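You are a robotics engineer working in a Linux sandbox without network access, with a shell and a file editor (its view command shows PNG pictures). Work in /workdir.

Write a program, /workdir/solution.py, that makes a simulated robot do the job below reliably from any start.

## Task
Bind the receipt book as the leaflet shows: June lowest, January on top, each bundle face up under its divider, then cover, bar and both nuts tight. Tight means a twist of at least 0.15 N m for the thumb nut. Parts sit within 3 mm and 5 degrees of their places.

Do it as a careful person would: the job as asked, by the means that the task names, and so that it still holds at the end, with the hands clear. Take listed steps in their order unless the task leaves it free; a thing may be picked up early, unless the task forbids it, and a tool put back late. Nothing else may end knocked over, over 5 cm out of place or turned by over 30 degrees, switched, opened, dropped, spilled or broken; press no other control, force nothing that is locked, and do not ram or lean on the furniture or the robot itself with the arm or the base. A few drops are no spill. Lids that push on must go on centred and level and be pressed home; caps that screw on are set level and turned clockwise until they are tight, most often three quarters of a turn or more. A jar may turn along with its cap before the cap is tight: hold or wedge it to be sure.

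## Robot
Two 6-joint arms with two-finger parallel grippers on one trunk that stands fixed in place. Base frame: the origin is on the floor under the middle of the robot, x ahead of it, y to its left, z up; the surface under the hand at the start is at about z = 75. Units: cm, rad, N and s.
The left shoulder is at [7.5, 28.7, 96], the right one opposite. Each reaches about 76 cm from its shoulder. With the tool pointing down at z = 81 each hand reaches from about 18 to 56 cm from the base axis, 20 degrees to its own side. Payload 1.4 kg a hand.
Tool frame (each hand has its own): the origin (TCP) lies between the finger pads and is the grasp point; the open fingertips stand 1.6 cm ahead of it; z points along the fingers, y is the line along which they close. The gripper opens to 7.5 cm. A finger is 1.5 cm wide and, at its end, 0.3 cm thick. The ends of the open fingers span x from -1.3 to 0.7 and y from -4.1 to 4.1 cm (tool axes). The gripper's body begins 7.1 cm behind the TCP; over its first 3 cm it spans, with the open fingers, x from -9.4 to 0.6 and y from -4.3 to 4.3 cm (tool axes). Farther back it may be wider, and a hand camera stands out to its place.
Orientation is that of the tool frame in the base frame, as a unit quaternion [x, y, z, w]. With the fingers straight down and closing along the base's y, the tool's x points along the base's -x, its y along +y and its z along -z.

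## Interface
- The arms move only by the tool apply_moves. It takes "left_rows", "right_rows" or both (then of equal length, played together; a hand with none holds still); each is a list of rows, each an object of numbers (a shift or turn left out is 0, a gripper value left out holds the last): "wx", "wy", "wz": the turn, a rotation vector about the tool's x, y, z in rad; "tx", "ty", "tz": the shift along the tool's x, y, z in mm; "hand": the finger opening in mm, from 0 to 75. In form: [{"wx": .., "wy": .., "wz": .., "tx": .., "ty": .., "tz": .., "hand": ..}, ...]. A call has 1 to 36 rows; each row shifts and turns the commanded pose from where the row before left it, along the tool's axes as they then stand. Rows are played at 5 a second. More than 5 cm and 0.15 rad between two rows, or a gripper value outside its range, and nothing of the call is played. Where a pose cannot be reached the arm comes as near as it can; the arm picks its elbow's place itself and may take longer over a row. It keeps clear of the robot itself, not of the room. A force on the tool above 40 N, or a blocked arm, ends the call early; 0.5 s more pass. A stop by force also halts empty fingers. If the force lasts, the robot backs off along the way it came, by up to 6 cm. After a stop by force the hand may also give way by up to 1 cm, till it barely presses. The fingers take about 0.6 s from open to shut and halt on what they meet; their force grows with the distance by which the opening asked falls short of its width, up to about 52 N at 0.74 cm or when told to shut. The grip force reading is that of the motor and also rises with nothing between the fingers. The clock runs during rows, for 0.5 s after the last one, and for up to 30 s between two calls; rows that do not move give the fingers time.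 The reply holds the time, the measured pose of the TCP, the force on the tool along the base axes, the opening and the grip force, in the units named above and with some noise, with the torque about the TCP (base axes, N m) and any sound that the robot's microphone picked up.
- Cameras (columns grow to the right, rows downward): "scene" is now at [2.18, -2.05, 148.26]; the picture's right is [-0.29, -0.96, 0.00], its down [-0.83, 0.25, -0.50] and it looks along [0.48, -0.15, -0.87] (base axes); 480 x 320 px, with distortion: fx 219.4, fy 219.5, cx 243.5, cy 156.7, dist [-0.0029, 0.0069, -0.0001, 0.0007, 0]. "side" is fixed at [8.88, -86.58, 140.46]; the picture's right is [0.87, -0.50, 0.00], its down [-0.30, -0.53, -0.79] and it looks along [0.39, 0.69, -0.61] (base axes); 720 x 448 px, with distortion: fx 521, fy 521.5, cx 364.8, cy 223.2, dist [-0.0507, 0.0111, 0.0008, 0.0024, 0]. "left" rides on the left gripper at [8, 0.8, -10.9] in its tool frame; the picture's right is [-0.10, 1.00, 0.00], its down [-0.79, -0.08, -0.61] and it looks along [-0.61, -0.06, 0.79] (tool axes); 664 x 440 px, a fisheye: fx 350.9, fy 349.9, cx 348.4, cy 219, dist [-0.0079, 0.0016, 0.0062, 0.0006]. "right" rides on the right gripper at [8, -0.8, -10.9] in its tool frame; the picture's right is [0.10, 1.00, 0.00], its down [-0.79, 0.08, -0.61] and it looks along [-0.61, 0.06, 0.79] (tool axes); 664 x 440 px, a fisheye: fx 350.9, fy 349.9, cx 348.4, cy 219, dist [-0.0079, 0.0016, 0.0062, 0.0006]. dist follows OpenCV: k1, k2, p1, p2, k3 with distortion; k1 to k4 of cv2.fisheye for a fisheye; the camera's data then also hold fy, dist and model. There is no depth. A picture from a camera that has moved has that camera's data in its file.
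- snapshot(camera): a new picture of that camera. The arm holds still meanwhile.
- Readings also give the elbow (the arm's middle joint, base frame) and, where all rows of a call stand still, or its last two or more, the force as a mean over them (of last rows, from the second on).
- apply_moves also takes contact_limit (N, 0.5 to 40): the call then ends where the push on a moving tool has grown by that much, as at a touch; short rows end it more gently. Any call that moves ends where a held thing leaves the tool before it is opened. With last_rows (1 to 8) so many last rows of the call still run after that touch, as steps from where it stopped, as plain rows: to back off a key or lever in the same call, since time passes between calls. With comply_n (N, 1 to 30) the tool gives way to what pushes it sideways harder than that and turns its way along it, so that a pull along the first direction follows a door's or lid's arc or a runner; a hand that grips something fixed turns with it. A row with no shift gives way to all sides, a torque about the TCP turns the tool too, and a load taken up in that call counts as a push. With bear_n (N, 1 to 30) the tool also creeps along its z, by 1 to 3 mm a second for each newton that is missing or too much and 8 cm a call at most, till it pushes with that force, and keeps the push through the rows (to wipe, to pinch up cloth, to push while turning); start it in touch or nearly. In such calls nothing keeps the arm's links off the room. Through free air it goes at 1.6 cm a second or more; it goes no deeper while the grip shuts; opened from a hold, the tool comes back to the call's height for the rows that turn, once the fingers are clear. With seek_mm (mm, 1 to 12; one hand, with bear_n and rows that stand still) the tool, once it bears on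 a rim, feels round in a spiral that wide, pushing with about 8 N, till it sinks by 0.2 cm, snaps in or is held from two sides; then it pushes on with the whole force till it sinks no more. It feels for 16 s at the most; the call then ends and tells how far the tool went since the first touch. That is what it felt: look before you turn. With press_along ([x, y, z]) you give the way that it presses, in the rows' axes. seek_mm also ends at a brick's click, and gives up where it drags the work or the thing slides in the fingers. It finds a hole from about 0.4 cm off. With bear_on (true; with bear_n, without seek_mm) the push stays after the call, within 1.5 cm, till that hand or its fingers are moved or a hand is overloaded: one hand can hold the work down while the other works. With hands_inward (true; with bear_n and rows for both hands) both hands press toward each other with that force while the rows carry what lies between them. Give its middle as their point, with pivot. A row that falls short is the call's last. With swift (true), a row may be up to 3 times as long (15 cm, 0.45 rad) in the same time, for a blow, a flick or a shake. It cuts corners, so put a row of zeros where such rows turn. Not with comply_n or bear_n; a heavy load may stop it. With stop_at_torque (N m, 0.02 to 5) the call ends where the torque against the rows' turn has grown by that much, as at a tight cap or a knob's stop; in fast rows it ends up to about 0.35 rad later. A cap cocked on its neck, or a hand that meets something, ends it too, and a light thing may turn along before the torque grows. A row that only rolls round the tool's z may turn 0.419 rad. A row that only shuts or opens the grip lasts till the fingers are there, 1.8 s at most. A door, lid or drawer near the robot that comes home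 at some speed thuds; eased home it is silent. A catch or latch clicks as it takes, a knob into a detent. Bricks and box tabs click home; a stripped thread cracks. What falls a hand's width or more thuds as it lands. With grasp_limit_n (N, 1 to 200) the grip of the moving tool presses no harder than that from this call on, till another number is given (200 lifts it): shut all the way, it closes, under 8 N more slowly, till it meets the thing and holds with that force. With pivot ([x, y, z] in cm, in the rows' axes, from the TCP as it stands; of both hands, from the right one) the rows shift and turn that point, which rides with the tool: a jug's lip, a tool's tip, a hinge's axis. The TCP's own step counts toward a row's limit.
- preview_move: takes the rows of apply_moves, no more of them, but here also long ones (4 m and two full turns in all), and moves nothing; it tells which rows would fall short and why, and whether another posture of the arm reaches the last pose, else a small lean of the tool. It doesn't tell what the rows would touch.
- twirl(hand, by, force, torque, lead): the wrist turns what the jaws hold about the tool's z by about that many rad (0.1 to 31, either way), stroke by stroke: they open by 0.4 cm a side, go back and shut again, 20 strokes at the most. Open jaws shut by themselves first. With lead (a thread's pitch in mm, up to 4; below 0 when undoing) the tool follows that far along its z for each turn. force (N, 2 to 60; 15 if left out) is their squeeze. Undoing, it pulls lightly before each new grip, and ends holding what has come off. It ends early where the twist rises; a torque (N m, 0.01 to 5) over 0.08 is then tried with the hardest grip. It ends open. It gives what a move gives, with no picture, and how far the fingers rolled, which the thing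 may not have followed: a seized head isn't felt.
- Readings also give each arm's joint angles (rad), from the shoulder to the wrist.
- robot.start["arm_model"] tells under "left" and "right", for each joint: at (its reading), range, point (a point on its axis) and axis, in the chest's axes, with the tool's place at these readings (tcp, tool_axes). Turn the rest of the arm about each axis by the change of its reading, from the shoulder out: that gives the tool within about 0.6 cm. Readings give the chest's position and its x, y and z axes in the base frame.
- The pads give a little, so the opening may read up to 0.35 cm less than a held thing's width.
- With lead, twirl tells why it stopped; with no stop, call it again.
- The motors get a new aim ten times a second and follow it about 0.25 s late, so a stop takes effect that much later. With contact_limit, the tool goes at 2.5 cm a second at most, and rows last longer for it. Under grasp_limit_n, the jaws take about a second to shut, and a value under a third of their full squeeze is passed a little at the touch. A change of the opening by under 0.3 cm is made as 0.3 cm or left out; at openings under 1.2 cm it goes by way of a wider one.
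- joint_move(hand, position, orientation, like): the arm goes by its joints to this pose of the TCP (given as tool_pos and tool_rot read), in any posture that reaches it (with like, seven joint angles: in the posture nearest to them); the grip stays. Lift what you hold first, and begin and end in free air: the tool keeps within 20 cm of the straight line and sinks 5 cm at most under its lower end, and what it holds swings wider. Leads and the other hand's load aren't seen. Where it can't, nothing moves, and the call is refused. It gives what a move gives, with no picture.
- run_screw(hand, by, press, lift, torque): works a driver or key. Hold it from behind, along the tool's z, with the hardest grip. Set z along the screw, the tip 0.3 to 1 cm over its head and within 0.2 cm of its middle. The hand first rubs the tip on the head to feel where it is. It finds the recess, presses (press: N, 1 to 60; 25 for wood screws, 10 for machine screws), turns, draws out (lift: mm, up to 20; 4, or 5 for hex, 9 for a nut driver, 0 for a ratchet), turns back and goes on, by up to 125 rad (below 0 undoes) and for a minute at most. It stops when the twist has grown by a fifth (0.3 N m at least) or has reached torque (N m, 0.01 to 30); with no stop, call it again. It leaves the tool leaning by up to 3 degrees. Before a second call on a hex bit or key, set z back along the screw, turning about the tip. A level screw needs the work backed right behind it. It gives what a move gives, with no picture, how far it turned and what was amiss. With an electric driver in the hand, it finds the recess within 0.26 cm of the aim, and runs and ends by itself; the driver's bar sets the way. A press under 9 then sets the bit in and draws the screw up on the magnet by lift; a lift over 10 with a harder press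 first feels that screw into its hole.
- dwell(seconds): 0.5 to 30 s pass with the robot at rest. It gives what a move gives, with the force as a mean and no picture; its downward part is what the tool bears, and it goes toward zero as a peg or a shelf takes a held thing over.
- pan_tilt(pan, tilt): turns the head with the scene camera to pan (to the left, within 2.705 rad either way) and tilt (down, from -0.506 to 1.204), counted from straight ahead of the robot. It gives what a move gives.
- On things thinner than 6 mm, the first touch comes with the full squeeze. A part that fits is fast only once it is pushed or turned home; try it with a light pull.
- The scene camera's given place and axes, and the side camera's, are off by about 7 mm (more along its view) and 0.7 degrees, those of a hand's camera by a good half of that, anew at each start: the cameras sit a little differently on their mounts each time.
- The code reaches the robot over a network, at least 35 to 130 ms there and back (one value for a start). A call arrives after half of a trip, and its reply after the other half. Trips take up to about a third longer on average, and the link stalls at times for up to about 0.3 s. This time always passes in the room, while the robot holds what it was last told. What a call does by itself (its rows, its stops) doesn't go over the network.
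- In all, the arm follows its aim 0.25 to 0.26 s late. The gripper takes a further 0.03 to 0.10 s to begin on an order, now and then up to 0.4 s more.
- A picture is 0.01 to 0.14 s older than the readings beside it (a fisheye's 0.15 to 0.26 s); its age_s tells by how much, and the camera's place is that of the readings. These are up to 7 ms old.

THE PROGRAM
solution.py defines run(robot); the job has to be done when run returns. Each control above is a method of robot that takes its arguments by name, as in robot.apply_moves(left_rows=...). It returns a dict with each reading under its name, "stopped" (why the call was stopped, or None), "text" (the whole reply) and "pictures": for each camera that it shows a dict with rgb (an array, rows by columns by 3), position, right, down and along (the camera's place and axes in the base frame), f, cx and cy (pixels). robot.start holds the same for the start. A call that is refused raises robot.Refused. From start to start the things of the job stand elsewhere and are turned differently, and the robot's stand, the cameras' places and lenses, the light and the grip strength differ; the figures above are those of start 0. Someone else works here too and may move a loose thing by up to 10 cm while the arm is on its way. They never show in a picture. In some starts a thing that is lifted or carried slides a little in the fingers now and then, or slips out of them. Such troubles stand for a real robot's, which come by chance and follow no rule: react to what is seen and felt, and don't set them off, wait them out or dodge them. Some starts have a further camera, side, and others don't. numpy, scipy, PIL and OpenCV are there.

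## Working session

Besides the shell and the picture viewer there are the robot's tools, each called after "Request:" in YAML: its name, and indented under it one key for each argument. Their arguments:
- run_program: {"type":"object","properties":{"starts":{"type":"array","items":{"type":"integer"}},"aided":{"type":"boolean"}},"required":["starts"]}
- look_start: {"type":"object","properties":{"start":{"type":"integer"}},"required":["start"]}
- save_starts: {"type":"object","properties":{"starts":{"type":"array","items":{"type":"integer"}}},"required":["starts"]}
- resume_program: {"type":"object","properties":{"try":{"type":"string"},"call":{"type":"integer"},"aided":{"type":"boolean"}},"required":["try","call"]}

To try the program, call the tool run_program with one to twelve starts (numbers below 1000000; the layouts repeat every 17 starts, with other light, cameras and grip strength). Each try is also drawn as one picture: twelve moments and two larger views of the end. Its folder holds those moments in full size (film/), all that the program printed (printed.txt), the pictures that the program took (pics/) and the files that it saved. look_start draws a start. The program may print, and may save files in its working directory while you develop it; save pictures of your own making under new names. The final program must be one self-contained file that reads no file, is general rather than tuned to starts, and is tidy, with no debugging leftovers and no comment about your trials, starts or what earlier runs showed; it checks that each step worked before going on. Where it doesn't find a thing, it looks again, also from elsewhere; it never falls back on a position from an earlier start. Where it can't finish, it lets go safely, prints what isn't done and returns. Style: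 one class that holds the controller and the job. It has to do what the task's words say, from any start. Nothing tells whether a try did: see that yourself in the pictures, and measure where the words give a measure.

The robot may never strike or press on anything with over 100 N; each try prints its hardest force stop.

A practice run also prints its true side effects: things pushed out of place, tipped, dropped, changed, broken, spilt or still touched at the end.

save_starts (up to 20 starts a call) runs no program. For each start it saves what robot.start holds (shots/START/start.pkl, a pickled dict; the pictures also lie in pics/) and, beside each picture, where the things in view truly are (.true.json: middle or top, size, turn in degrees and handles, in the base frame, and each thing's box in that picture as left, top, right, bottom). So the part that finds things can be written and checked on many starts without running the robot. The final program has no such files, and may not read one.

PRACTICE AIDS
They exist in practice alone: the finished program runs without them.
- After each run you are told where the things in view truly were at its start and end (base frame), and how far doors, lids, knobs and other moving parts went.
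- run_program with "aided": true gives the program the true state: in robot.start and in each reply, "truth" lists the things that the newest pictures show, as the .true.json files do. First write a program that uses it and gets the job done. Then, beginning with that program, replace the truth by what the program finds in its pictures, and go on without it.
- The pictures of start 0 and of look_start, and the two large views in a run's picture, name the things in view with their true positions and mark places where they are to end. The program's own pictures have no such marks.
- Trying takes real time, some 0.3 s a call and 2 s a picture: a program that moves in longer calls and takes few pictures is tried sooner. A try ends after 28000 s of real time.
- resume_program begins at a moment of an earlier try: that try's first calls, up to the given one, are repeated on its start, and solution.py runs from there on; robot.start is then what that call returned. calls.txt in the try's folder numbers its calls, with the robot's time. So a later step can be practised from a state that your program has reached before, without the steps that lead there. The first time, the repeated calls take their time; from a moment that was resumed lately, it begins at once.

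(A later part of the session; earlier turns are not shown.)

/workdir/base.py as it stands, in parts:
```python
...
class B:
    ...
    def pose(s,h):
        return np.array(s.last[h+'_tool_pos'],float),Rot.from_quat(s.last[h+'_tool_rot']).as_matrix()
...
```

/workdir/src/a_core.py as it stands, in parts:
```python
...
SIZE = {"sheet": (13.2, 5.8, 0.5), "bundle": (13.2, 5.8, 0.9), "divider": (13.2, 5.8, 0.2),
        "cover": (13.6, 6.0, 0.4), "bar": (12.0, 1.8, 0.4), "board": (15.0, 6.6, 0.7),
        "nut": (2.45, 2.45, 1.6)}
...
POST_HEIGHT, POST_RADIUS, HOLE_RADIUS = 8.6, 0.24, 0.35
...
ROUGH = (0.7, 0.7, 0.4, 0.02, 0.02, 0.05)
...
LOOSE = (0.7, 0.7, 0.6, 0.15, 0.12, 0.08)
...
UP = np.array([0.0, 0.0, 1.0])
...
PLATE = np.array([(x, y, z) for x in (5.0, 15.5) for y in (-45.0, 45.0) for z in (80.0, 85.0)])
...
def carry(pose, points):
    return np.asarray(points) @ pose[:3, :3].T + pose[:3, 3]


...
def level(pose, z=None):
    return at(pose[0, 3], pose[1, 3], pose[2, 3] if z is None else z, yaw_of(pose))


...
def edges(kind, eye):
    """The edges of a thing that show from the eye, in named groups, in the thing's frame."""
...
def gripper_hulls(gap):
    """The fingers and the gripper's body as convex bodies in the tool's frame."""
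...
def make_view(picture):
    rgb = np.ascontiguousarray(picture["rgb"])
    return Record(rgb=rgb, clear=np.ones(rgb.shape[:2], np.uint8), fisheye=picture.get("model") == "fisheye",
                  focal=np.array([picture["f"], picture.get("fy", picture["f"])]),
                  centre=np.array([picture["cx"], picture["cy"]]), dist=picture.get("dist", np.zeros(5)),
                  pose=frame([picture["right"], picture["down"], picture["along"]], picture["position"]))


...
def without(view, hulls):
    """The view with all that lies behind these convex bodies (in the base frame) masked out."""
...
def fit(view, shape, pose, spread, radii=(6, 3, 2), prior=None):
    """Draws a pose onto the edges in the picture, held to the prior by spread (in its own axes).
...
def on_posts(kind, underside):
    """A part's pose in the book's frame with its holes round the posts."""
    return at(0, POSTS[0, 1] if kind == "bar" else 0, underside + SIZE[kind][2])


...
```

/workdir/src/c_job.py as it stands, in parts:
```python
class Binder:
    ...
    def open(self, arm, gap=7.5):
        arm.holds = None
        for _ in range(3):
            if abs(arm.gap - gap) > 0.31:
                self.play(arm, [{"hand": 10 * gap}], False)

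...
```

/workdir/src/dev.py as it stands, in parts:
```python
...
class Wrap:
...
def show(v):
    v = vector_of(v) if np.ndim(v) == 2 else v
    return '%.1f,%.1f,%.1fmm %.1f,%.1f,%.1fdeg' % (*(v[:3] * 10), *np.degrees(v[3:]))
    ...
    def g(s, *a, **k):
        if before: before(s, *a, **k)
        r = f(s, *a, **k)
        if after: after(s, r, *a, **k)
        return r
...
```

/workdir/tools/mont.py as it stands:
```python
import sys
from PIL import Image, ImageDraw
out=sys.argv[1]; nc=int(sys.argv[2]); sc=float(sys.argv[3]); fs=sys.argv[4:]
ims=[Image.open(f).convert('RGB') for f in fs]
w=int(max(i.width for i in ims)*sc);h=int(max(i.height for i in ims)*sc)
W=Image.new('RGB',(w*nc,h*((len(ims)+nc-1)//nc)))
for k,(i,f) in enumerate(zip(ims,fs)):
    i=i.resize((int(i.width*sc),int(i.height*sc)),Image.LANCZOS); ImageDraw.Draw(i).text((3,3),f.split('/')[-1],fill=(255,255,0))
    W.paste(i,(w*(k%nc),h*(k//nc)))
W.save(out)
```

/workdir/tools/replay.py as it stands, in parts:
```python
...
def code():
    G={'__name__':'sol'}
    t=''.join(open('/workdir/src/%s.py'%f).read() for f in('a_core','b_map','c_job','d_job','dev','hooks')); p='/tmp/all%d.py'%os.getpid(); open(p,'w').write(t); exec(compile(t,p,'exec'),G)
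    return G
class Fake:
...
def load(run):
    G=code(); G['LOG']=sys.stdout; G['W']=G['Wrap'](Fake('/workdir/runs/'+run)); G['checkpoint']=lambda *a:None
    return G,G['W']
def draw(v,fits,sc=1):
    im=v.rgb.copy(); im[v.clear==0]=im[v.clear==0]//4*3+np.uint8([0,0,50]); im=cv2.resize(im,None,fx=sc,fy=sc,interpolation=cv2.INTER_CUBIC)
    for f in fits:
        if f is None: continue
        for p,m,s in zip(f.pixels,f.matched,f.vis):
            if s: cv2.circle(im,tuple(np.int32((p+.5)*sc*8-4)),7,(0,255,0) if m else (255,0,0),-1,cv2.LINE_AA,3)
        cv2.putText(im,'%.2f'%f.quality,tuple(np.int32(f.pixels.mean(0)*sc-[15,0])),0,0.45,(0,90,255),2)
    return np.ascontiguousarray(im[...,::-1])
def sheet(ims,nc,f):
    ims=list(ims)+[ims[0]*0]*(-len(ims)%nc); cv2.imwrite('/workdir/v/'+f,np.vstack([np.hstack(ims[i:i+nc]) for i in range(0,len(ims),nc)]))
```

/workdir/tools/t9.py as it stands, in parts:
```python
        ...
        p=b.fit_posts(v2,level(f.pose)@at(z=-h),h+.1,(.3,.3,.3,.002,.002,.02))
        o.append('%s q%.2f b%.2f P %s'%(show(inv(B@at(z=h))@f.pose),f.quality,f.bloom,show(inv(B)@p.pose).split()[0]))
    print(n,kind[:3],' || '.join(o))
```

Request:
run_program:
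  starts: [0,6,7,8,13,16]
  aided: true

```text
start 0: the program ran to its end; ended at 300 s after 246 calls; force stops 0; side effects: book bundle green is still touched; picture: runs/011_start0/film.png
truly, at the start (base frame, cm): posted back board middle [50.5, -12.0, 79.7], turned -90.0 degrees; purple receipt bundle middle [39.2, 9.9, 77.1], turned -93.0 degrees; purple divider middle [54.6, -33.3, 76.8], turned -90.0 degrees; blue receipt bundle middle [55.1, 0.7, 77.1], turned -93.0 degrees; blue divider middle [38.2, -24.9, 76.8], turned -90.0 degrees; green receipt bundle middle [39.6, 18.3, 77.1], turned -93.0 degrees; green divider middle [54.6, -41.7, 76.8], turned -90.0 degrees; yellow receipt bundle middle [56.0, 17.4, 77.1], turned -93.0 degrees; yellow divider middle [38.2, -41.7, 76.8], turned -90.0 degrees; orange receipt bundle middle [38.8, 1.5, 77.1], turned -93.0 degrees; orange divider middle [54.6, -24.9, 76.8], turned -90.0 degrees; pink receipt bundle middle [55.5, 9.1, 77.1], turned -93.0 degrees; pink divider middle [38.2, -33.3, 76.8], turned -90.0 degrees; book cover middle [55.2, -50.1, 76.9], turned -90.0 degrees; press bar middle [38.8, -50.1, 76.9], turned -90.0 degrees; thumb nut middle [43.2, 26.5, 76.6], turned -93.0 degrees
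truly, at the end (base frame, cm): posted back board middle [50.5, -12.0, 79.7], turned -90.0 degrees; purple receipt bundle middle [51.0, -12.0, 76.2], turned -90.0 degrees; purple divider middle [50.3, -12.0, 76.8], turned -90.0 degrees; blue receipt bundle middle [50.9, -11.9, 77.3], turned -89.0 degrees; blue divider middle [50.3, -12.1, 77.9], turned -90.0 degrees; green receipt bundle middle [38.9, 10.1, 79.9], turned -93.0 degrees; green divider middle [54.6, -41.7, 76.8], turned -90.0 degrees; yellow receipt bundle middle [56.0, 17.4, 77.1], turned -93.0 degrees; yellow divider middle [38.2, -41.7, 76.8], turned -90.0 degrees; orange receipt bundle middle [38.7, 1.5, 77.1], turned -93.0 degrees; orange divider middle [54.6, -24.9, 76.8], turned -90.0 degrees; pink receipt bundle middle [55.5, 9.1, 77.1], turned -93.0 degrees; pink divider middle [38.2, -33.3, 76.8], turned -90.0 degrees; book cover middle [55.2, -50.1, 76.9], turned -90.0 degrees; press bar middle [38.8, -50.1, 76.9], turned -90.0 degrees; thumb nut middle [43.2, 26.5, 76.6], turned -93.0 degrees
RuntimeError: the April bundle does not sit right in the fingers

start 6: the program ran to its end; ended at 237 s after 198 calls; force stops 0; side effects: book bundle blue is still touched; picture: runs/011_start6/film.png
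truly, at the start (base frame, cm): posted back board middle [40.5, -7.0, 79.7], turned -90.0 degrees; purple receipt bundle middle [27.7, 14.3, 77.1], turned -87.0 degrees; purple divider middle [44.6, -28.3, 76.8], turned -90.0 degrees; blue receipt bundle middle [44.4, 6.6, 77.1], turned -87.0 degrees; blue divider middle [28.2, -19.9, 76.8], turned -90.0 degrees; green receipt bundle middle [27.3, 22.7, 77.1], turned -87.0 degrees; green divider middle [44.6, -36.7, 76.8], turned -90.0 degrees; yellow receipt bundle middle [43.7, 23.4, 77.1], turned -87.0 degrees; yellow divider middle [28.2, -36.7, 76.8], turned -90.0 degrees; orange receipt bundle middle [28.0, 5.9, 77.1], turned -87.0 degrees; orange divider middle [44.6, -19.9, 76.8], turned -90.0 degrees; pink receipt bundle middle [44.0, 15.0, 77.1], turned -87.0 degrees; pink divider middle [28.2, -28.3, 76.8], turned -90.0 degrees; book cover middle [45.2, -45.1, 76.9], turned -90.0 degrees; press bar middle [28.8, -45.1, 76.9], turned -90.0 degrees; thumb nut middle [30.1, 31.2, 76.6], turned -87.0 degrees
truly, at the end (base frame, cm): posted back board middle [40.5, -7.0, 79.7], turned -90.0 degrees; purple receipt bundle middle [41.1, -6.9, 76.2], turned -90.0 degrees; purple divider middle [40.3, -7.0, 76.8], turned -90.0 degrees; blue receipt bundle middle [40.9, -6.9, 83.1], turned -90.0 degrees; blue divider middle [28.2, -19.9, 76.8], turned -90.0 degrees; green receipt bundle middle [27.3, 22.7, 77.1], turned -87.0 degrees; green divider middle [44.6, -36.7, 76.8], turned -90.0 degrees; yellow receipt bundle middle [43.7, 23.4, 77.1], turned -87.0 degrees; yellow divider middle [28.2, -36.7, 76.8], turned -90.0 degrees; orange receipt bundle middle [28.0, 5.9, 77.1], turned -87.0 degrees; orange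 divider middle [44.6, -19.9, 76.8], turned -90.0 degrees; pink receipt bundle middle [44.0, 15.0, 77.1], turned -87.0 degrees; pink divider middle [28.2, -28.3, 76.8], turned -90.0 degrees; book cover middle [45.2, -45.1, 76.9], turned -90.0 degrees; press bar middle [28.8, -45.1, 76.9], turned -90.0 degrees; thumb nut middle [30.1, 31.2, 76.6], turned -87.0 degrees
RuntimeError: the May bundle does not sit right in the fingers

start 7: the program ran to its end; ended at 238 s after 189 calls; force stops 0; side effects: book divider blue is still touched; picture: runs/011_start7/film.png
truly, at the start (base frame, cm): posted back board middle [35.5, -2.0, 79.7], turned -90.0 degrees; purple receipt bundle middle [23.6, 18.7, 77.1], turned -90.0 degrees; purple divider middle [39.6, -23.3, 76.8], turned -90.0 degrees; blue receipt bundle middle [39.9, 10.2, 77.1], turned -90.0 degrees; blue divider middle [23.2, -14.9, 76.8], turned -90.0 degrees; green receipt bundle middle [23.6, 27.1, 77.1], turned -90.0 degrees; green divider middle [39.6, -31.7, 76.8], turned -90.0 degrees; yellow receipt bundle middle [40.0, 27.0, 77.1], turned -90.0 degrees; yellow divider middle [23.2, -31.7, 76.8], turned -90.0 degrees; orange receipt bundle middle [23.5, 10.3, 77.1], turned -90.0 degrees; orange divider middle [39.6, -14.9, 76.8], turned -90.0 degrees; pink receipt bundle middle [40.0, 18.6, 77.1], turned -90.0 degrees; pink divider middle [23.2, -23.3, 76.8], turned -90.0 degrees; book cover middle [40.2, -40.1, 76.9], turned -90.0 degrees; press bar middle [23.8, -40.1, 76.9], turned -90.0 degrees; thumb nut middle [26.9, 35.5, 76.6], turned -90.0 degrees
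truly, at the end (base frame, cm): posted back board middle [35.5, -2.0, 79.7], turned -90.0 degrees; purple receipt bundle middle [36.1, -2.0, 76.2], turned -90.0 degrees; purple divider middle [35.3, -2.1, 76.8], turned -90.0 degrees; blue receipt bundle middle [35.9, -1.9, 77.3], turned -90.0 degrees; blue divider middle [35.3, -2.2, 86.6], turned -90.0 degrees; green receipt bundle middle [23.6, 27.1, 77.1], turned -90.0 degrees; green divider middle [39.6, -31.7, 76.8], turned -90.0 degrees; yellow receipt bundle middle [40.0, 27.0, 77.1], turned -90.0 degrees; yellow divider middle [23.2, -31.7, 76.8], turned -90.0 degrees; orange receipt bundle middle [23.5, 10.3, 77.1], turned -90.0 degrees; orange divider middle [39.6, -14.9, 76.8], turned -90.0 degrees; pink receipt bundle middle [40.0, 18.6, 77.1], turned -90.0 degrees; pink divider middle [23.2, -23.3, 76.8], turned -90.0 degrees; book cover middle [40.2, -40.1, 76.9], turned -90.0 degrees; press bar middle [23.8, -40.1, 76.9], turned -90.0 degrees; thumb nut middle [26.9, 35.5, 76.6], turned -90.0 degrees
RuntimeError: the May divider does not sit right in the fingers

start 8: the program ran to its end; ended at 170 s after 128 calls; force stops 0; side effects: book divider purple is still touched; picture: runs/011_start8/film.png
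truly, at the start (base frame, cm): posted back board middle [40.5, 3.0, 79.7], turned -90.0 degrees; purple receipt bundle middle [28.2, 25.7, 77.1], turned -95.0 degrees; purple divider middle [44.6, -18.3, 76.8], turned -90.0 degrees; blue receipt bundle middle [43.8, 15.9, 77.1], turned -95.0 degrees; blue divider middle [28.2, -9.9, 76.8], turned -90.0 degrees; green receipt bundle middle [28.9, 34.1, 77.1], turned -95.0 degrees; green divider middle [44.6, -26.7, 76.8], turned -90.0 degrees; yellow receipt bundle middle [45.3, 32.6, 77.1], turned -95.0 degrees; yellow divider middle [28.2, -26.7, 76.8], turned -90.0 degrees; orange receipt bundle middle [27.4, 17.3, 77.1], turned -95.0 degrees; orange divider middle [44.6, -9.9, 76.8], turned -90.0 degrees; pink receipt bundle middle [44.5, 24.2, 77.1], turned -95.0 degrees; pink divider middle [28.2, -18.3, 76.8], turned -90.0 degrees; book cover middle [45.2, -35.1, 76.9], turned -90.0 degrees; press bar middle [28.8, -35.1, 76.9], turned -90.0 degrees; thumb nut middle [32.9, 42.2, 76.6], turned -95.0 degrees
truly, at the end (base frame, cm): posted back board middle [40.5, 3.0, 79.7], turned -90.0 degrees; purple receipt bundle middle [41.1, 3.1, 76.2], turned -90.0 degrees; purple divider middle [40.3, 3.0, 83.3], turned -90.0 degrees; blue receipt bundle middle [43.8, 15.9, 77.1], turned -95.0 degrees; blue divider middle [28.2, -9.9, 76.8], turned -90.0 degrees; green receipt bundle middle [28.9, 34.1, 77.1], turned -95.0 degrees; green divider middle [44.6, -26.7, 76.8], turned -90.0 degrees; yellow receipt bundle middle [45.3, 32.6, 77.1], turned -95.0 degrees; yellow divider middle [28.2, -26.7, 76.8], turned -90.0 degrees; orange receipt bundle middle [27.4, 17.3, 77.1], turned -95.0 degrees; orange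 divider middle [44.6, -9.9, 76.8], turned -90.0 degrees; pink receipt bundle middle [44.5, 24.2, 77.1], turned -95.0 degrees; pink divider middle [28.2, -18.3, 76.8], turned -90.0 degrees; book cover middle [45.2, -35.1, 76.9], turned -90.0 degrees; press bar middle [28.8, -35.1, 76.9], turned -90.0 degrees; thumb nut middle [32.9, 42.2, 76.6], turned -95.0 degrees
RuntimeError: the June divider does not sit right in the fingers

start 13: the program ran to its end; ended at 185 s after 143 calls; force stops 0; side effects: none; picture: runs/011_start13/film.png
truly, at the start (base frame, cm): posted back board middle [45.5, -2.0, 79.7], turned -90.0 degrees; purple receipt bundle middle [34.9, 19.3, 77.1], turned -91.0 degrees; purple divider middle [49.6, -23.3, 76.8], turned -90.0 degrees; blue receipt bundle middle [51.2, 10.7, 77.1], turned -91.0 degrees; blue divider middle [33.2, -14.9, 76.8], turned -90.0 degrees; green receipt bundle middle [35.0, 27.7, 77.1], turned -91.0 degrees; green divider middle [49.6, -31.7, 76.8], turned -90.0 degrees; yellow receipt bundle middle [51.4, 27.5, 77.1], turned -91.0 degrees; yellow divider middle [33.2, -31.7, 76.8], turned -90.0 degrees; orange receipt bundle middle [34.8, 10.9, 77.1], turned -91.0 degrees; orange divider middle [49.6, -14.9, 76.8], turned -90.0 degrees; pink receipt bundle middle [51.3, 19.1, 77.1], turned -91.0 degrees; pink divider middle [33.2, -23.3, 76.8], turned -90.0 degrees; book cover middle [50.2, -40.1, 76.9], turned -90.0 degrees; press bar middle [33.8, -40.1, 76.9], turned -90.0 degrees; thumb nut middle [57.3, 35.3, 76.6], turned 128.0 degrees
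truly, at the end (base frame, cm): posted back board middle [45.5, -2.0, 79.7], turned -90.0 degrees; purple receipt bundle middle [46.1, -1.9, 76.2], turned -90.0 degrees; purple divider middle [45.4, -2.0, 76.8], turned -89.0 degrees; blue receipt bundle middle [51.1, 10.8, 77.1], turned -91.0 degrees; blue divider middle [33.2, -14.9, 76.8], turned -90.0 degrees; green receipt bundle middle [35.0, 27.7, 77.1], turned -91.0 degrees; green divider middle [49.6, -31.7, 76.8], turned -90.0 degrees; yellow receipt bundle middle [51.4, 27.5, 77.1], turned -91.0 degrees; yellow divider middle [33.2, -31.7, 76.8], turned -90.0 degrees; orange receipt bundle middle [34.8, 10.9, 77.1], turned -91.0 degrees; orange divider middle [49.6, -14.9, 76.8], turned -90.0 degrees; pink receipt bundle middle [51.3, 19.1, 77.1], turned -91.0 degrees; pink divider middle [33.2, -23.3, 76.8], turned -90.0 degrees; book cover middle [50.2, -40.1, 76.9], turned -90.0 degrees; press bar middle [33.8, -40.1, 76.9], turned -90.0 degrees; thumb nut middle [57.3, 35.3, 76.6], turned 128.0 degrees
RuntimeError: the left hand was stopped: stopped in row 5 (left hand): the held thing left the tool; the commanded pose is now the measured one

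start 16: the program ran to its end; ended at 187 s after 149 calls; force stops 0; side effects: book divider purple is still touched; picture: runs/011_start16/film.png
truly, at the start (base frame, cm): posted back board middle [45.5, 3.0, 79.7], turned -90.0 degrees; purple receipt bundle middle [33.5, 23.4, 77.1], turned -88.0 degrees; purple divider middle [49.6, -18.3, 76.8], turned -90.0 degrees; blue receipt bundle middle [50.2, 15.6, 77.1], turned -88.0 degrees; blue divider middle [33.2, -9.9, 76.8], turned -90.0 degrees; green receipt bundle middle [33.2, 31.8, 77.1], turned -88.0 degrees; green divider middle [49.6, -26.7, 76.8], turned -90.0 degrees; yellow receipt bundle middle [49.6, 32.4, 77.1], turned -88.0 degrees; yellow divider middle [33.2, -26.7, 76.8], turned -90.0 degrees; orange receipt bundle middle [33.8, 15.0, 77.1], turned -88.0 degrees; orange divider middle [49.6, -9.9, 76.8], turned -90.0 degrees; pink receipt bundle middle [49.9, 24.0, 77.1], turned -88.0 degrees; pink divider middle [33.2, -18.3, 76.8], turned -90.0 degrees; book cover middle [50.2, -35.1, 76.9], turned -90.0 degrees; press bar middle [33.8, -35.1, 76.9], turned -90.0 degrees; thumb nut middle [36.0, 40.3, 76.6], turned -88.0 degrees
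truly, at the end (base frame, cm): posted back board middle [45.5, 3.0, 79.7], turned -90.0 degrees; purple receipt bundle middle [46.1, 3.0, 76.2], turned -90.0 degrees; purple divider middle [45.4, 3.1, 83.4], turned -90.0 degrees; blue receipt bundle middle [50.2, 15.6, 77.1], turned -88.0 degrees; blue divider middle [33.2, -9.9, 76.8], turned -90.0 degrees; green receipt bundle middle [33.2, 31.8, 77.1], turned -88.0 degrees; green divider middle [49.6, -26.7, 76.8], turned -90.0 degrees; yellow receipt bundle middle [49.6, 32.4, 77.1], turned -88.0 degrees; yellow divider middle [33.2, -26.7, 76.8], turned -90.0 degrees; orange receipt bundle middle [33.8, 15.0, 77.1], turned -88.0 degrees; orange divider middle [49.6, -9.9, 76.8], turned -90.0 degrees; pink receipt bundle middle [49.9, 24.0, 77.1], turned -88.0 degrees; pink divider middle [33.2, -18.3, 76.8], turned -90.0 degrees; book cover middle [50.2, -35.1, 76.9], turned -90.0 degrees; press bar middle [33.8, -35.1, 76.9], turned -90.0 degrees; thumb nut middle [36.0, 40.3, 76.6], turned -88.0 degrees
RuntimeError: the June divider does not sit right in the fingers
```

```bash
cd /workdir && for s in 0 6 7 8 13 16; do echo "--- $s"; grep -h "hover\|down (\|stirred\|==" runs/011_start$s/log.txt | sed -e 's/F \[[^]]*\]//' -e 's/^\[[0-9 ]*\] *//' | awk '/==/{printf "\n%s %s %s %s |", $2,$3,$4,$6; next} {printf " %s", $0}' | sed -e 's/ -\?[0-9.]*,-\?[0-9.]*,-\?[0-9.]*deg//g' | cut -c1-200; done; tail -25 runs/011_start13/log.txt | head -8 | cut -c1-200
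```

```text
--- 0

June bundle right 16 | hover (0, 0) -0.2,0.4,4.1mm  true 0.0,1.0,4.0mm down (0, 0) -0.3,0.0,-9.6mm  
June divider right 12 | hover (0, 0) -1.0,-0.1,1.8mm  true -4.0,0.0,5.0mm down (0, 0) 1.3,0.4,-3.8mm   stirred (0, 0) 2.0,1.0,-4.4mm   hover (0.15, 0) 2.2,-0.4,4.5mm  true -1.0,-1.0,8.0mm down (0.15, 
May bundle left 32 |
May bundle right 16 | hover (0, 0) 0.2,0.2,4.8mm  true -2.0,0.0,9.0mm down (0, 0) 0.5,-0.0,-9.7mm  
May divider right 12 | hover (0, 0) -0.2,0.4,1.9mm  true -4.0,-1.0,5.0mm down (0, 0) -0.0,-0.6,-3.2mm   stirred (0, 0) 1.8,0.1,-6.6mm  
April bundle left 12 |
--- 6

June bundle right 12 | hover (0, 0) -0.4,0.7,5.3mm  true 2.0,1.0,4.0mm down (0, 0) 0.3,-0.4,1.5mm   stirred (0, 0) 0.3,-0.1,1.5mm   hover (0.15, 0) 2.1,0.1,4.3mm  true 3.0,1.0,3.0mm down (0.15, 0) 1.4
June divider right 12 | hover (0, 0) 0.5,0.1,4.1mm  true -1.0,0.0,7.0mm down (0, 0) -0.1,-0.1,-6.7mm  
May bundle left 12 | hover (0, 0) -0.3,0.0,2.4mm  true -3.0,0.0,4.0mm down (0, 0) 1.1,-0.9,-3.1mm   stirred (0, 0) 0.2,0.0,-11.5mm  
--- 7

June bundle left 12 | hover (0, 0) 0.0,0.2,4.7mm  true 0.0,1.0,4.0mm down (0, 0) 0.2,0.2,-8.8mm  
June divider right 12 | hover (0, 0) 0.1,-0.5,4.2mm  true -2.0,0.0,8.0mm down (0, 0) 0.7,0.4,-6.9mm  
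May bundle left 12 | hover (0, 0) 0.0,0.0,3.7mm  true -2.0,0.0,6.0mm down (0, 0) -0.1,0.5,-8.0mm  
May divider left 12 |
--- 8

June bundle left 12 | hover (0, 0) -1.1,0.3,3.0mm  true -1.0,1.0,3.0mm down (0, 0) 0.2,-0.1,-7.4mm  
June divider right 12 | hover (0, 0) -0.2,0.6,3.2mm  true -2.0,0.1,7.0mm down (0, 0) 0.9,0.3,-4.8mm   stirred (0, 0) 0.4,0.4,-6.8mm  
--- 13

June bundle left 16 | hover (0, 0) -0.2,0.3,4.4mm  true 0.0,0.0,4.0mm down (0, 0) -1.1,-0.5,-10.2mm  
June divider right 12 | hover (0, 0) -0.0,-0.6,3.1mm  true -1.0,0.0,5.0mm down (0, 0) -0.6,0.4,-8.0mm  
May bundle left 16 |
--- 16

June bundle left 12 | hover (0, 0) 0.9,-0.8,5.2mm  true 1.0,0.0,6.0mm down (0, 0) 0.7,-2.2,-0.1mm   stirred (0, 0) 1.6,-1.1,0.5mm   hover (0.15, 0) 1.3,0.0,5.9mm  true 1.0,0.0,6.0mm down (0.15, 0) 2.9
June divider right 16 | hover (0, 0) 0.3,0.6,5.6mm  true -1.0,0.1,9.0mm down (0, 0) 0.4,-0.2,-9.1mm  
[134 173]    inspect True 0.1,-0.0,-0.0mm -0.0,-0.0,-0.0deg
[141 182]    shut 5.77 15.5
[143 185]   ! apply_moves stopped in row 5 (left hand): the held thing left the tool; the commanded pose is now the measured one [('stopped in row 5 (left hand)', 'the held thing left the tool; the co
[143 185] Traceback (most recent call last):
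  File "solution.py", line 1034, in run
    main(W)
    ~~~~^^^
  File "solution.py", line 1066, in main
```

```bash
cd /workdir && rm -f v/a.png; python tools/mont.py v/a.png 3 0.75 $(for s in 0 6 7 8 16; do ls runs/011_start$s/pics/*.png | sort -t/ -k4 -n | tail -1; done)
```

```text
(no output)
```

View /workdir/v/a.png

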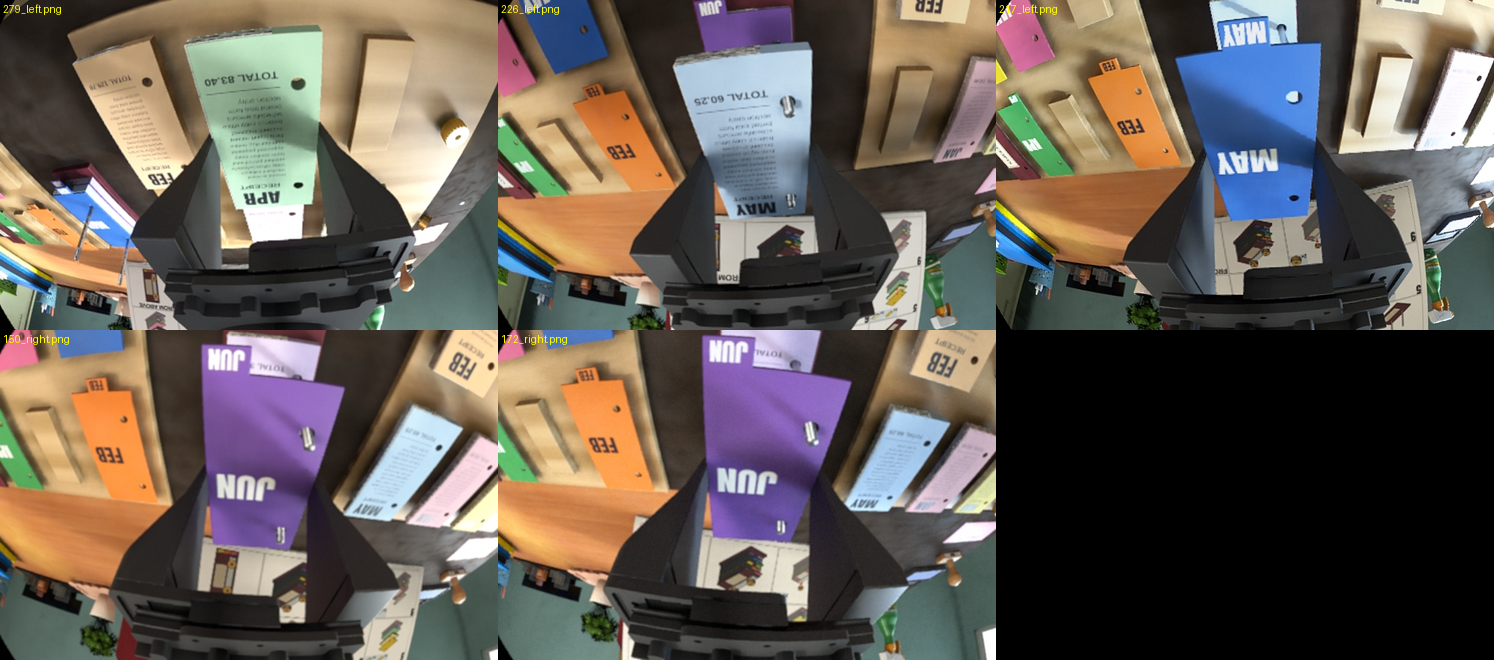

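```bash
cd /workdir && cat > tools/ev.py <<'E'
import sys; sys.path.insert(0,'/workdir/tools')
from replay import *
G=code(); globals().update({k:v for k,v in G.items() if not k.startswith('__') and k not in('log','run')})
def events(run):
    F=Fake('/workdir/runs/'+run); EV=pickle.load(open(F.run+'/ev.pkl','rb'))
    for e in EV:
        if 'pose' in e:
            i=max(k for k in F.files if k<e['n']); (c,p),=F.rec[i][2]['pictures'].items()
            v=make_view(dict(p,rgb=cv2.imread(F.files[i])[...,::-1].copy())); v.pose=e['pose']; e['file']=F.files[i]
            e['view']=without(v,[carry(e['tool'],h) for h in gripper_hulls(e['gap'])]+[PLATE])
        yield e
E
cat > tools/u1.py <<'E'
from ev import *
ims=[]
for s in (0,6,7,8,13,16):
  for e in events('011_start%d'%s):
    if e['ev']=='book':
        v=e['view']; h=sum(SIZE[n.split()[-1]][2] for n in e['stack']); k=e['stack'][-1].split()[-1] if e['stack'] else 'board'
        book=level(e['book']); eye=carry(inv(book),v.pose[:3,3])
        sh=[(n,g[g[:,2]>h+.1]) for n,g in edges('posts',eye)]
        p=fit(v,sh,book,(1,1,1,.001,.001,.02),(3,2,2))
        T=e['truth']['board']
        print(s,e['side'][0],len(e['stack']),'top',show(inv(T@on_posts(k,h-SIZE[k][2]))@e['top']),'| used',show(inv(T)@e['book']).split()[0],'| free',show(inv(T)@p.pose).split()[0],'q%.2f b%.2f'%(p.quality,p.bloom),p.doubt[:3]*10)
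        if s in(0,7) and len(e['stack']) in(0,1,2):
            t=fit(v,k,e['top'],ROUGH); c=np.int32(t.pixels.mean(0)); im=draw(v,[p,t],3); ims.append(im[0:900,(c[0]-70)*3:(c[0]+70)*3])
sheet(ims[:4],4,'a.png')
E
rm -f v/a.png; cd tools && python u1.py
```

```text
0 r 0 top 19.9,-2.9,-0.6mm -0.4,-0.6,-0.5deg | used 20.4,-2.5,-0.4mm | free 20.4,-2.4,-0.3mm q0.75 b-0.07 [0.77 0.2  0.82]
0 r 1 top 18.7,-3.1,2.3mm -0.3,0.5,0.0deg | used 18.1,-2.7,2.1mm | free 19.7,-2.6,0.1mm q0.55 b0.21 [0.78 0.24 0.85]
0 r 2 top 17.7,-2.6,3.6mm 0.5,1.6,-0.1deg | used 17.8,-3.1,3.5mm | free 19.4,-2.7,1.0mm q0.65 b0.06 [0.69 0.22 0.81]
0 r 3 top 17.3,-2.8,2.7mm -0.3,0.6,0.1deg | used 17.5,-3.2,2.7mm | free 19.5,-2.7,0.4mm q0.65 b0.13 [0.92 0.26 1.  ]
0 r 4 top 17.2,-3.1,2.2mm 0.2,0.1,-0.2deg | used 18.2,-3.2,2.2mm | free 19.8,-2.6,0.6mm q0.70 b0.06 [0.72 0.22 0.82]
6 r 0 top -0.2,9.3,-1.6mm -0.5,-0.9,1.0deg | used 0.3,10.2,-1.3mm | free -0.8,9.9,0.4mm q0.68 b0.11 [0.67 0.19 0.79]
6 r 1 top -1.2,9.9,2.4mm -0.4,0.5,1.0deg | used -1.9,9.5,2.1mm | free -0.8,9.8,0.7mm q0.85 b0.20 [0.74 0.18 0.81]
6 r 2 top -2.2,9.7,1.9mm -0.0,0.5,1.3deg | used -1.7,9.6,1.9mm | free -1.1,9.8,1.1mm q0.62 b0.02 [0.65 0.2  0.8 ]
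6 l 2 top -1.8,8.9,2.1mm -0.3,0.8,1.1deg | used -1.9,8.9,2.1mm | free -2.0,8.7,2.3mm q0.68 b-0.05 [0.89 0.12 0.92]
7 l 0 top 1.6,0.0,-2.1mm 0.1,-0.9,-0.2deg | used 1.9,0.2,-2.0mm | free 1.9,0.0,-1.4mm q0.75 b-0.11 [0.87 0.12 0.93]
7 l 1 top 1.1,-0.5,0.9mm -0.4,0.3,-0.5deg | used 0.3,-0.2,0.5mm | free 0.8,-0.1,-0.3mm q0.90 b-0.04 [0.76 0.14 0.79]
7 r 1 top 0.6,0.4,3.4mm -0.2,0.5,-0.5deg | used -0.5,0.7,3.0mm | free 0.5,1.0,1.3mm q0.68 b0.02 [0.78 0.25 0.85]
7 r 2 top -0.3,0.4,2.1mm 0.1,0.5,-0.2deg | used 0.1,0.8,2.1mm | free 1.0,1.2,1.0mm q0.77 b0.06 [0.73 0.21 0.87]
7 l 2 top -2.0,-0.1,1.0mm 0.1,-0.2,-0.2deg | used -0.9,0.0,1.0mm | free -0.2,0.1,0.3mm q0.88 b-0.01 [0.72 0.12 0.79]
7 l 3 top -1.4,0.2,1.3mm -0.3,0.5,-0.1deg | used -1.0,-0.3,1.2mm | free 0.0,-0.2,-0.1mm q0.82 b-0.03 [0.78 0.13 0.82]
8 l 0 top -3.0,3.2,-0.8mm -0.2,-1.0,0.2deg | used -3.1,3.8,-0.7mm | free -2.5,3.6,-0.5mm q0.65 b-0.02 [0.9  0.13 1.06]
8 l 1 top -3.1,4.0,2.5mm -0.4,0.4,0.4deg | used -4.1,3.4,2.1mm | free -3.9,3.6,1.6mm q0.88 b-0.03 [0.76 0.13 0.81]
8 r 1 top -4.0,3.6,4.0mm -0.2,1.0,0.5deg | used -4.8,3.1,3.7mm | free -2.9,3.7,0.6mm q0.62 b0.11 [0.84 0.24 0.99]
13 l 0 top 1.8,-1.2,-1.0mm -0.1,-1.0,0.1deg | used 2.1,-1.0,-0.8mm | free 1.3,-1.1,0.2mm q0.62 b-0.09 [0.85 0.12 0.83]
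13 l 1 top 1.2,-0.6,2.6mm -0.3,0.3,0.2deg | used 0.2,-0.9,2.3mm | free 1.3,-0.7,0.5mm q0.62 b0.16 [1.27 0.19 1.29]
13 r 1 top 0.5,-0.7,3.0mm -0.3,0.3,0.3deg | used -0.1,-0.4,2.6mm | free 0.4,-0.5,1.5mm q0.68 b0.22 [0.58 0.18 0.74]
13 r 2 top 0.0,-0.6,2.2mm -0.3,0.4,0.3deg | used 0.1,-0.5,2.2mm | free 0.7,-0.3,1.3mm q0.85 b0.14 [0.65 0.2  0.89]
13 l 2 top 0.3,-0.8,1.6mm -0.1,0.5,0.4deg | used -0.1,-0.9,1.4mm | free -0.6,-0.9,1.6mm q0.82 b-0.06 [1.02 0.13 0.95]
16 l 0 top 1.9,3.4,-1.1mm -0.2,-0.6,0.2deg | used 2.4,3.6,-0.8mm | free 1.7,3.5,0.5mm q0.68 b0.06 [0.89 0.12 1.03]
16 l 1 top 1.6,3.6,2.4mm -0.5,0.6,0.3deg | used 0.7,3.4,1.9mm | free 1.2,3.5,1.2mm q0.73 b0.10 [0.75 0.12 0.77]
16 r 1 top 1.8,3.6,3.1mm -0.3,0.5,0.5deg | used 0.9,3.7,2.8mm | free 2.3,4.1,0.8mm q0.65 b0.19 [0.88 0.24 0.88]
```

View /workdir/v/a.png

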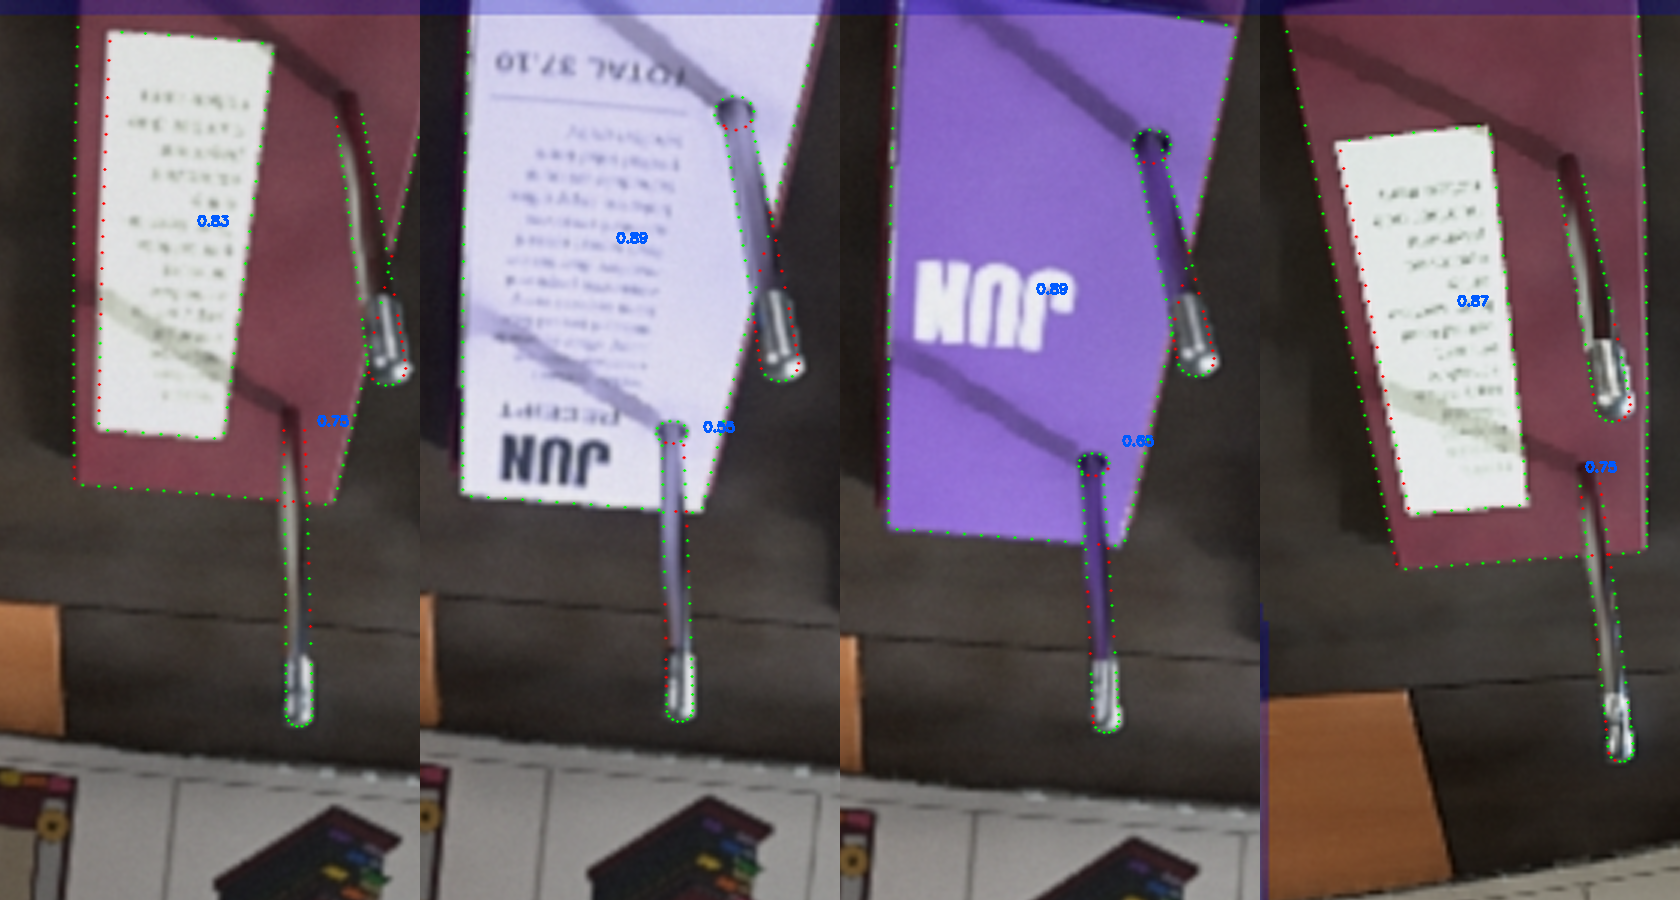

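```bash
cd /workdir && cat > tools/u2.py <<'E'
from ev import *
ims=[]; R=[]
for s in (0,6,7,8,13,16):
  for e in events('011_start%d'%s):
    if e['ev']=='book':
        v=e['view']; h=sum(SIZE[n.split()[-1]][2] for n in e['stack'])
        book=level(e['book']); eye=carry(inv(book),v.pose[:3,3])
        sh=[(n,g[g[:,2]>h+.1]) for n,g in edges('posts',eye)]
        B=fit(v,sh,book,(1,1,.1,.001,.001,.02),(3,2,2),level(book,75.75)).pose; old=e['book']
    if e['ev']=='hover':
        v=e['view']; k=e['name'].split()[-1]; seat=on_posts(k,POST_HEIGHT)
        P=e['tool']@inv(e['grip'])
        f=fit(v,k,P,LOOSE,(3,2,2))
        holes=[(n,g) for n,g in edges(k,UP) if n=='hole']
        g=fit(v,holes,f.pose,(1,1,1,.0001,.0001,.02),(2,2))
        g2=fit(v,holes,f.pose,(1,1,.001,.0001,.0001,.02),(2,2))
        tr=inv(e['truth']['board']@seat)@e['truth'][e['name']]
        d=lambda X:(inv(B@seat)@X-tr)[:3,3]*10
        print(s,e['side'][0],e['name'][:3],k[0],'true',tr[:3,3]*10,'err outline',d(f.pose).round(1),'holes',d(g.pose).round(1),'holes-in-outline',((inv(f.pose)@g2.pose)[:2,3]*10).round(1),'b %.2f %.2f'%(f.bloom,g.bloom),end=' ')
        R.append(np.r_[d(f.pose),d(g.pose)])
        if s in (6,16) and len(ims)<40:
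            im=draw(v,[g2],8)
            for px in (g2.pixels[:12].mean(0),g2.pixels[12:].mean(0)):
                c=np.int32(px*8); ims.append(im[c[1]-120:c[1]+120,c[0]-120:c[0]+120])
    if e['ev']=='down':
        print('down',((inv(B@seat)@old@seat@e['est'])[:3,3]*10).round(1))
print(np.mean(R,0),np.std(R,0)); sheet(ims[:12],6,'a.png')
E
rm -f v/a.png; cd tools && python u2.py
```

```text
0 r Jun b true [0. 1. 4.] err outline [ 0.2 -0.  -0.4] holes [-0.2  0.  -0.2] holes-in-outline [-0.2  0.1] b 0.17 0.22 down [  0.1   0.2 -10.3]
0 r Jun d true [-4.  0.  5.] err outline [ 1.7  0.2 -1.1] holes [ 1.4  0.  -0.7] holes-in-outline [-0.   0.1] b 0.07 0.21 down [-0.1  0.5 -2.1]
0 r Jun d true [-1. -1.  8.] err outline [ 1.8  0.5 -1.7] holes [ 1.4  0.4 -1.3] holes-in-outline [-0.   0.1] b 0.05 0.18 down [-0.  -0.4 -4.4]
0 r May b true [-2.  0.  9.] err outline [ 0.4 -0.3 -1.5] holes [-0.1 -0.2 -1.2] holes-in-outline [-0.3  0.3] b 0.25 0.26 down [-1.3 -0.5 -6.8]
0 r May d true [-4. -1.  5.] err outline [ 2.   0.4 -1.4] holes [ 1.8  0.4 -1.2] holes-in-outline [-0.   0.1] b 0.07 0.15 down [-2. -1. -1.]
6 r Jun b true [2. 1. 4.] err outline [-1.3  0.1 -0.5] holes [-1.5  0.2 -0.3] holes-in-outline [-0.   0.2] b 0.18 0.24 down [ 1.4 -0.  -0.3]
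6 r Jun b true [3. 1. 3.] err outline [ 0.2 -0.7 -0.5] holes [ 0.  -0.5 -0.3] holes-in-outline [-0.   0.2] b 0.13 0.17 down [ 2.5  0.8 -0.5]
6 r Jun b true [-1.  1.  2.] err outline [ 0.2 -0.6 -1. ] holes [ 0.1 -0.6 -0.8] holes-in-outline [-0.   0.1] b 0.15 0.18 down [ -1.8   0.5 -11.2]
6 r Jun d true [-1.  0.  7.] err outline [ 0.2  0.  -1.3] holes [ 0.3  0.  -1.3] holes-in-outline [ 0.1 -0. ] b 0.11 0.17 down [-1.3 -0.3 -5.1]
6 l May b true [-3.  0.  4.] err outline [ 0.6  0.1 -0.2] holes [0.3 0.2 0.1] holes-in-outline [0.  0.2] b 0.24 0.28 down [-0.9 -0.9 -1.7]
7 l Jun b true [0. 1. 4.] err outline [ 1.  -0.2 -1.7] holes [ 0.6 -0.1 -1.4] holes-in-outline [-0.2  0.2] b 0.12 0.16 down [  1.3   0.7 -10.9]
7 r Jun d true [-2.  0.  8.] err outline [ 0.6 -0.8 -1.6] holes [ 0.2 -1.  -1.2] holes-in-outline [-0.  0.] b 0.01 0.12 down [-0.8  0.1 -4.8]
7 l May b true [-2.  0.  6.] err outline [ 1.5  0.1 -1.8] holes [ 1.2  0.2 -1.6] holes-in-outline [-0.1  0.1] b 0.16 0.20 down [-0.7  0.4 -7.4]
8 l Jun b true [-1.  1.  3.] err outline [ 0.  -0.2 -1. ] holes [-0.1 -0.1 -0.9] holes-in-outline [-0.   0.1] b 0.19 0.22 down [ 0.3  0.3 -8.6]
8 r Jun d true [-2.   0.1  7. ] err outline [-0.5  0.1 -0.5] holes [-0.3  0.1 -0.5] holes-in-outline [0.2 0. ] b 0.14 0.29 down [-1.  -0.2 -1.5]
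13 l Jun b true [0. 0. 4.] err outline [ 0.7  0.4 -0.8] holes [ 0.4  0.4 -0.5] holes-in-outline [-0.1  0.1] b 0.16 0.26 down [ -0.1  -0.4 -11.4]
13 r Jun d true [-1.  0.  5.] err outline [ 0.1 -0.6 -0.5] holes [-0.1 -0.6 -0.3] holes-in-outline [-0.   0.1] b 0.06 0.18 down [-1.5  0.4 -6.4]
16 l Jun b true [1. 0. 6.] err outline [ 0.7 -0.5 -1.8] holes [ 0.4 -0.5 -1.5] holes-in-outline [-0.1  0.1] b 0.31 0.35 down [ 1.4 -1.9 -1.4]
16 l Jun b true [1. 0. 6.] err outline [ 1.   0.2 -1.4] holes [ 0.9  0.3 -1.3] holes-in-outline [-0.1  0.2] b 0.28 0.33 down [ 3.7 -1.  -1.1]
16 l Jun b true [-2.  0.  6.] err outline [ 1.  -0.3 -1.8] holes [ 0.8 -0.1 -1.7] holes-in-outline [-0.1  0.2] b 0.31 0.36 down [ 0. -1. -8.]
16 r Jun d true [-1.   0.1  9. ] err outline [-0.5  0.2 -1.3] holes [-0.8  0.1 -1. ] holes-in-outline [0.1 0.1] b 0.18 0.28 down [-1.2 -0.6 -7. ]
[ 0.55 -0.09 -1.13  0.32 -0.06 -0.91] [0.79 0.38 0.52 0.74 0.37 0.52]
```

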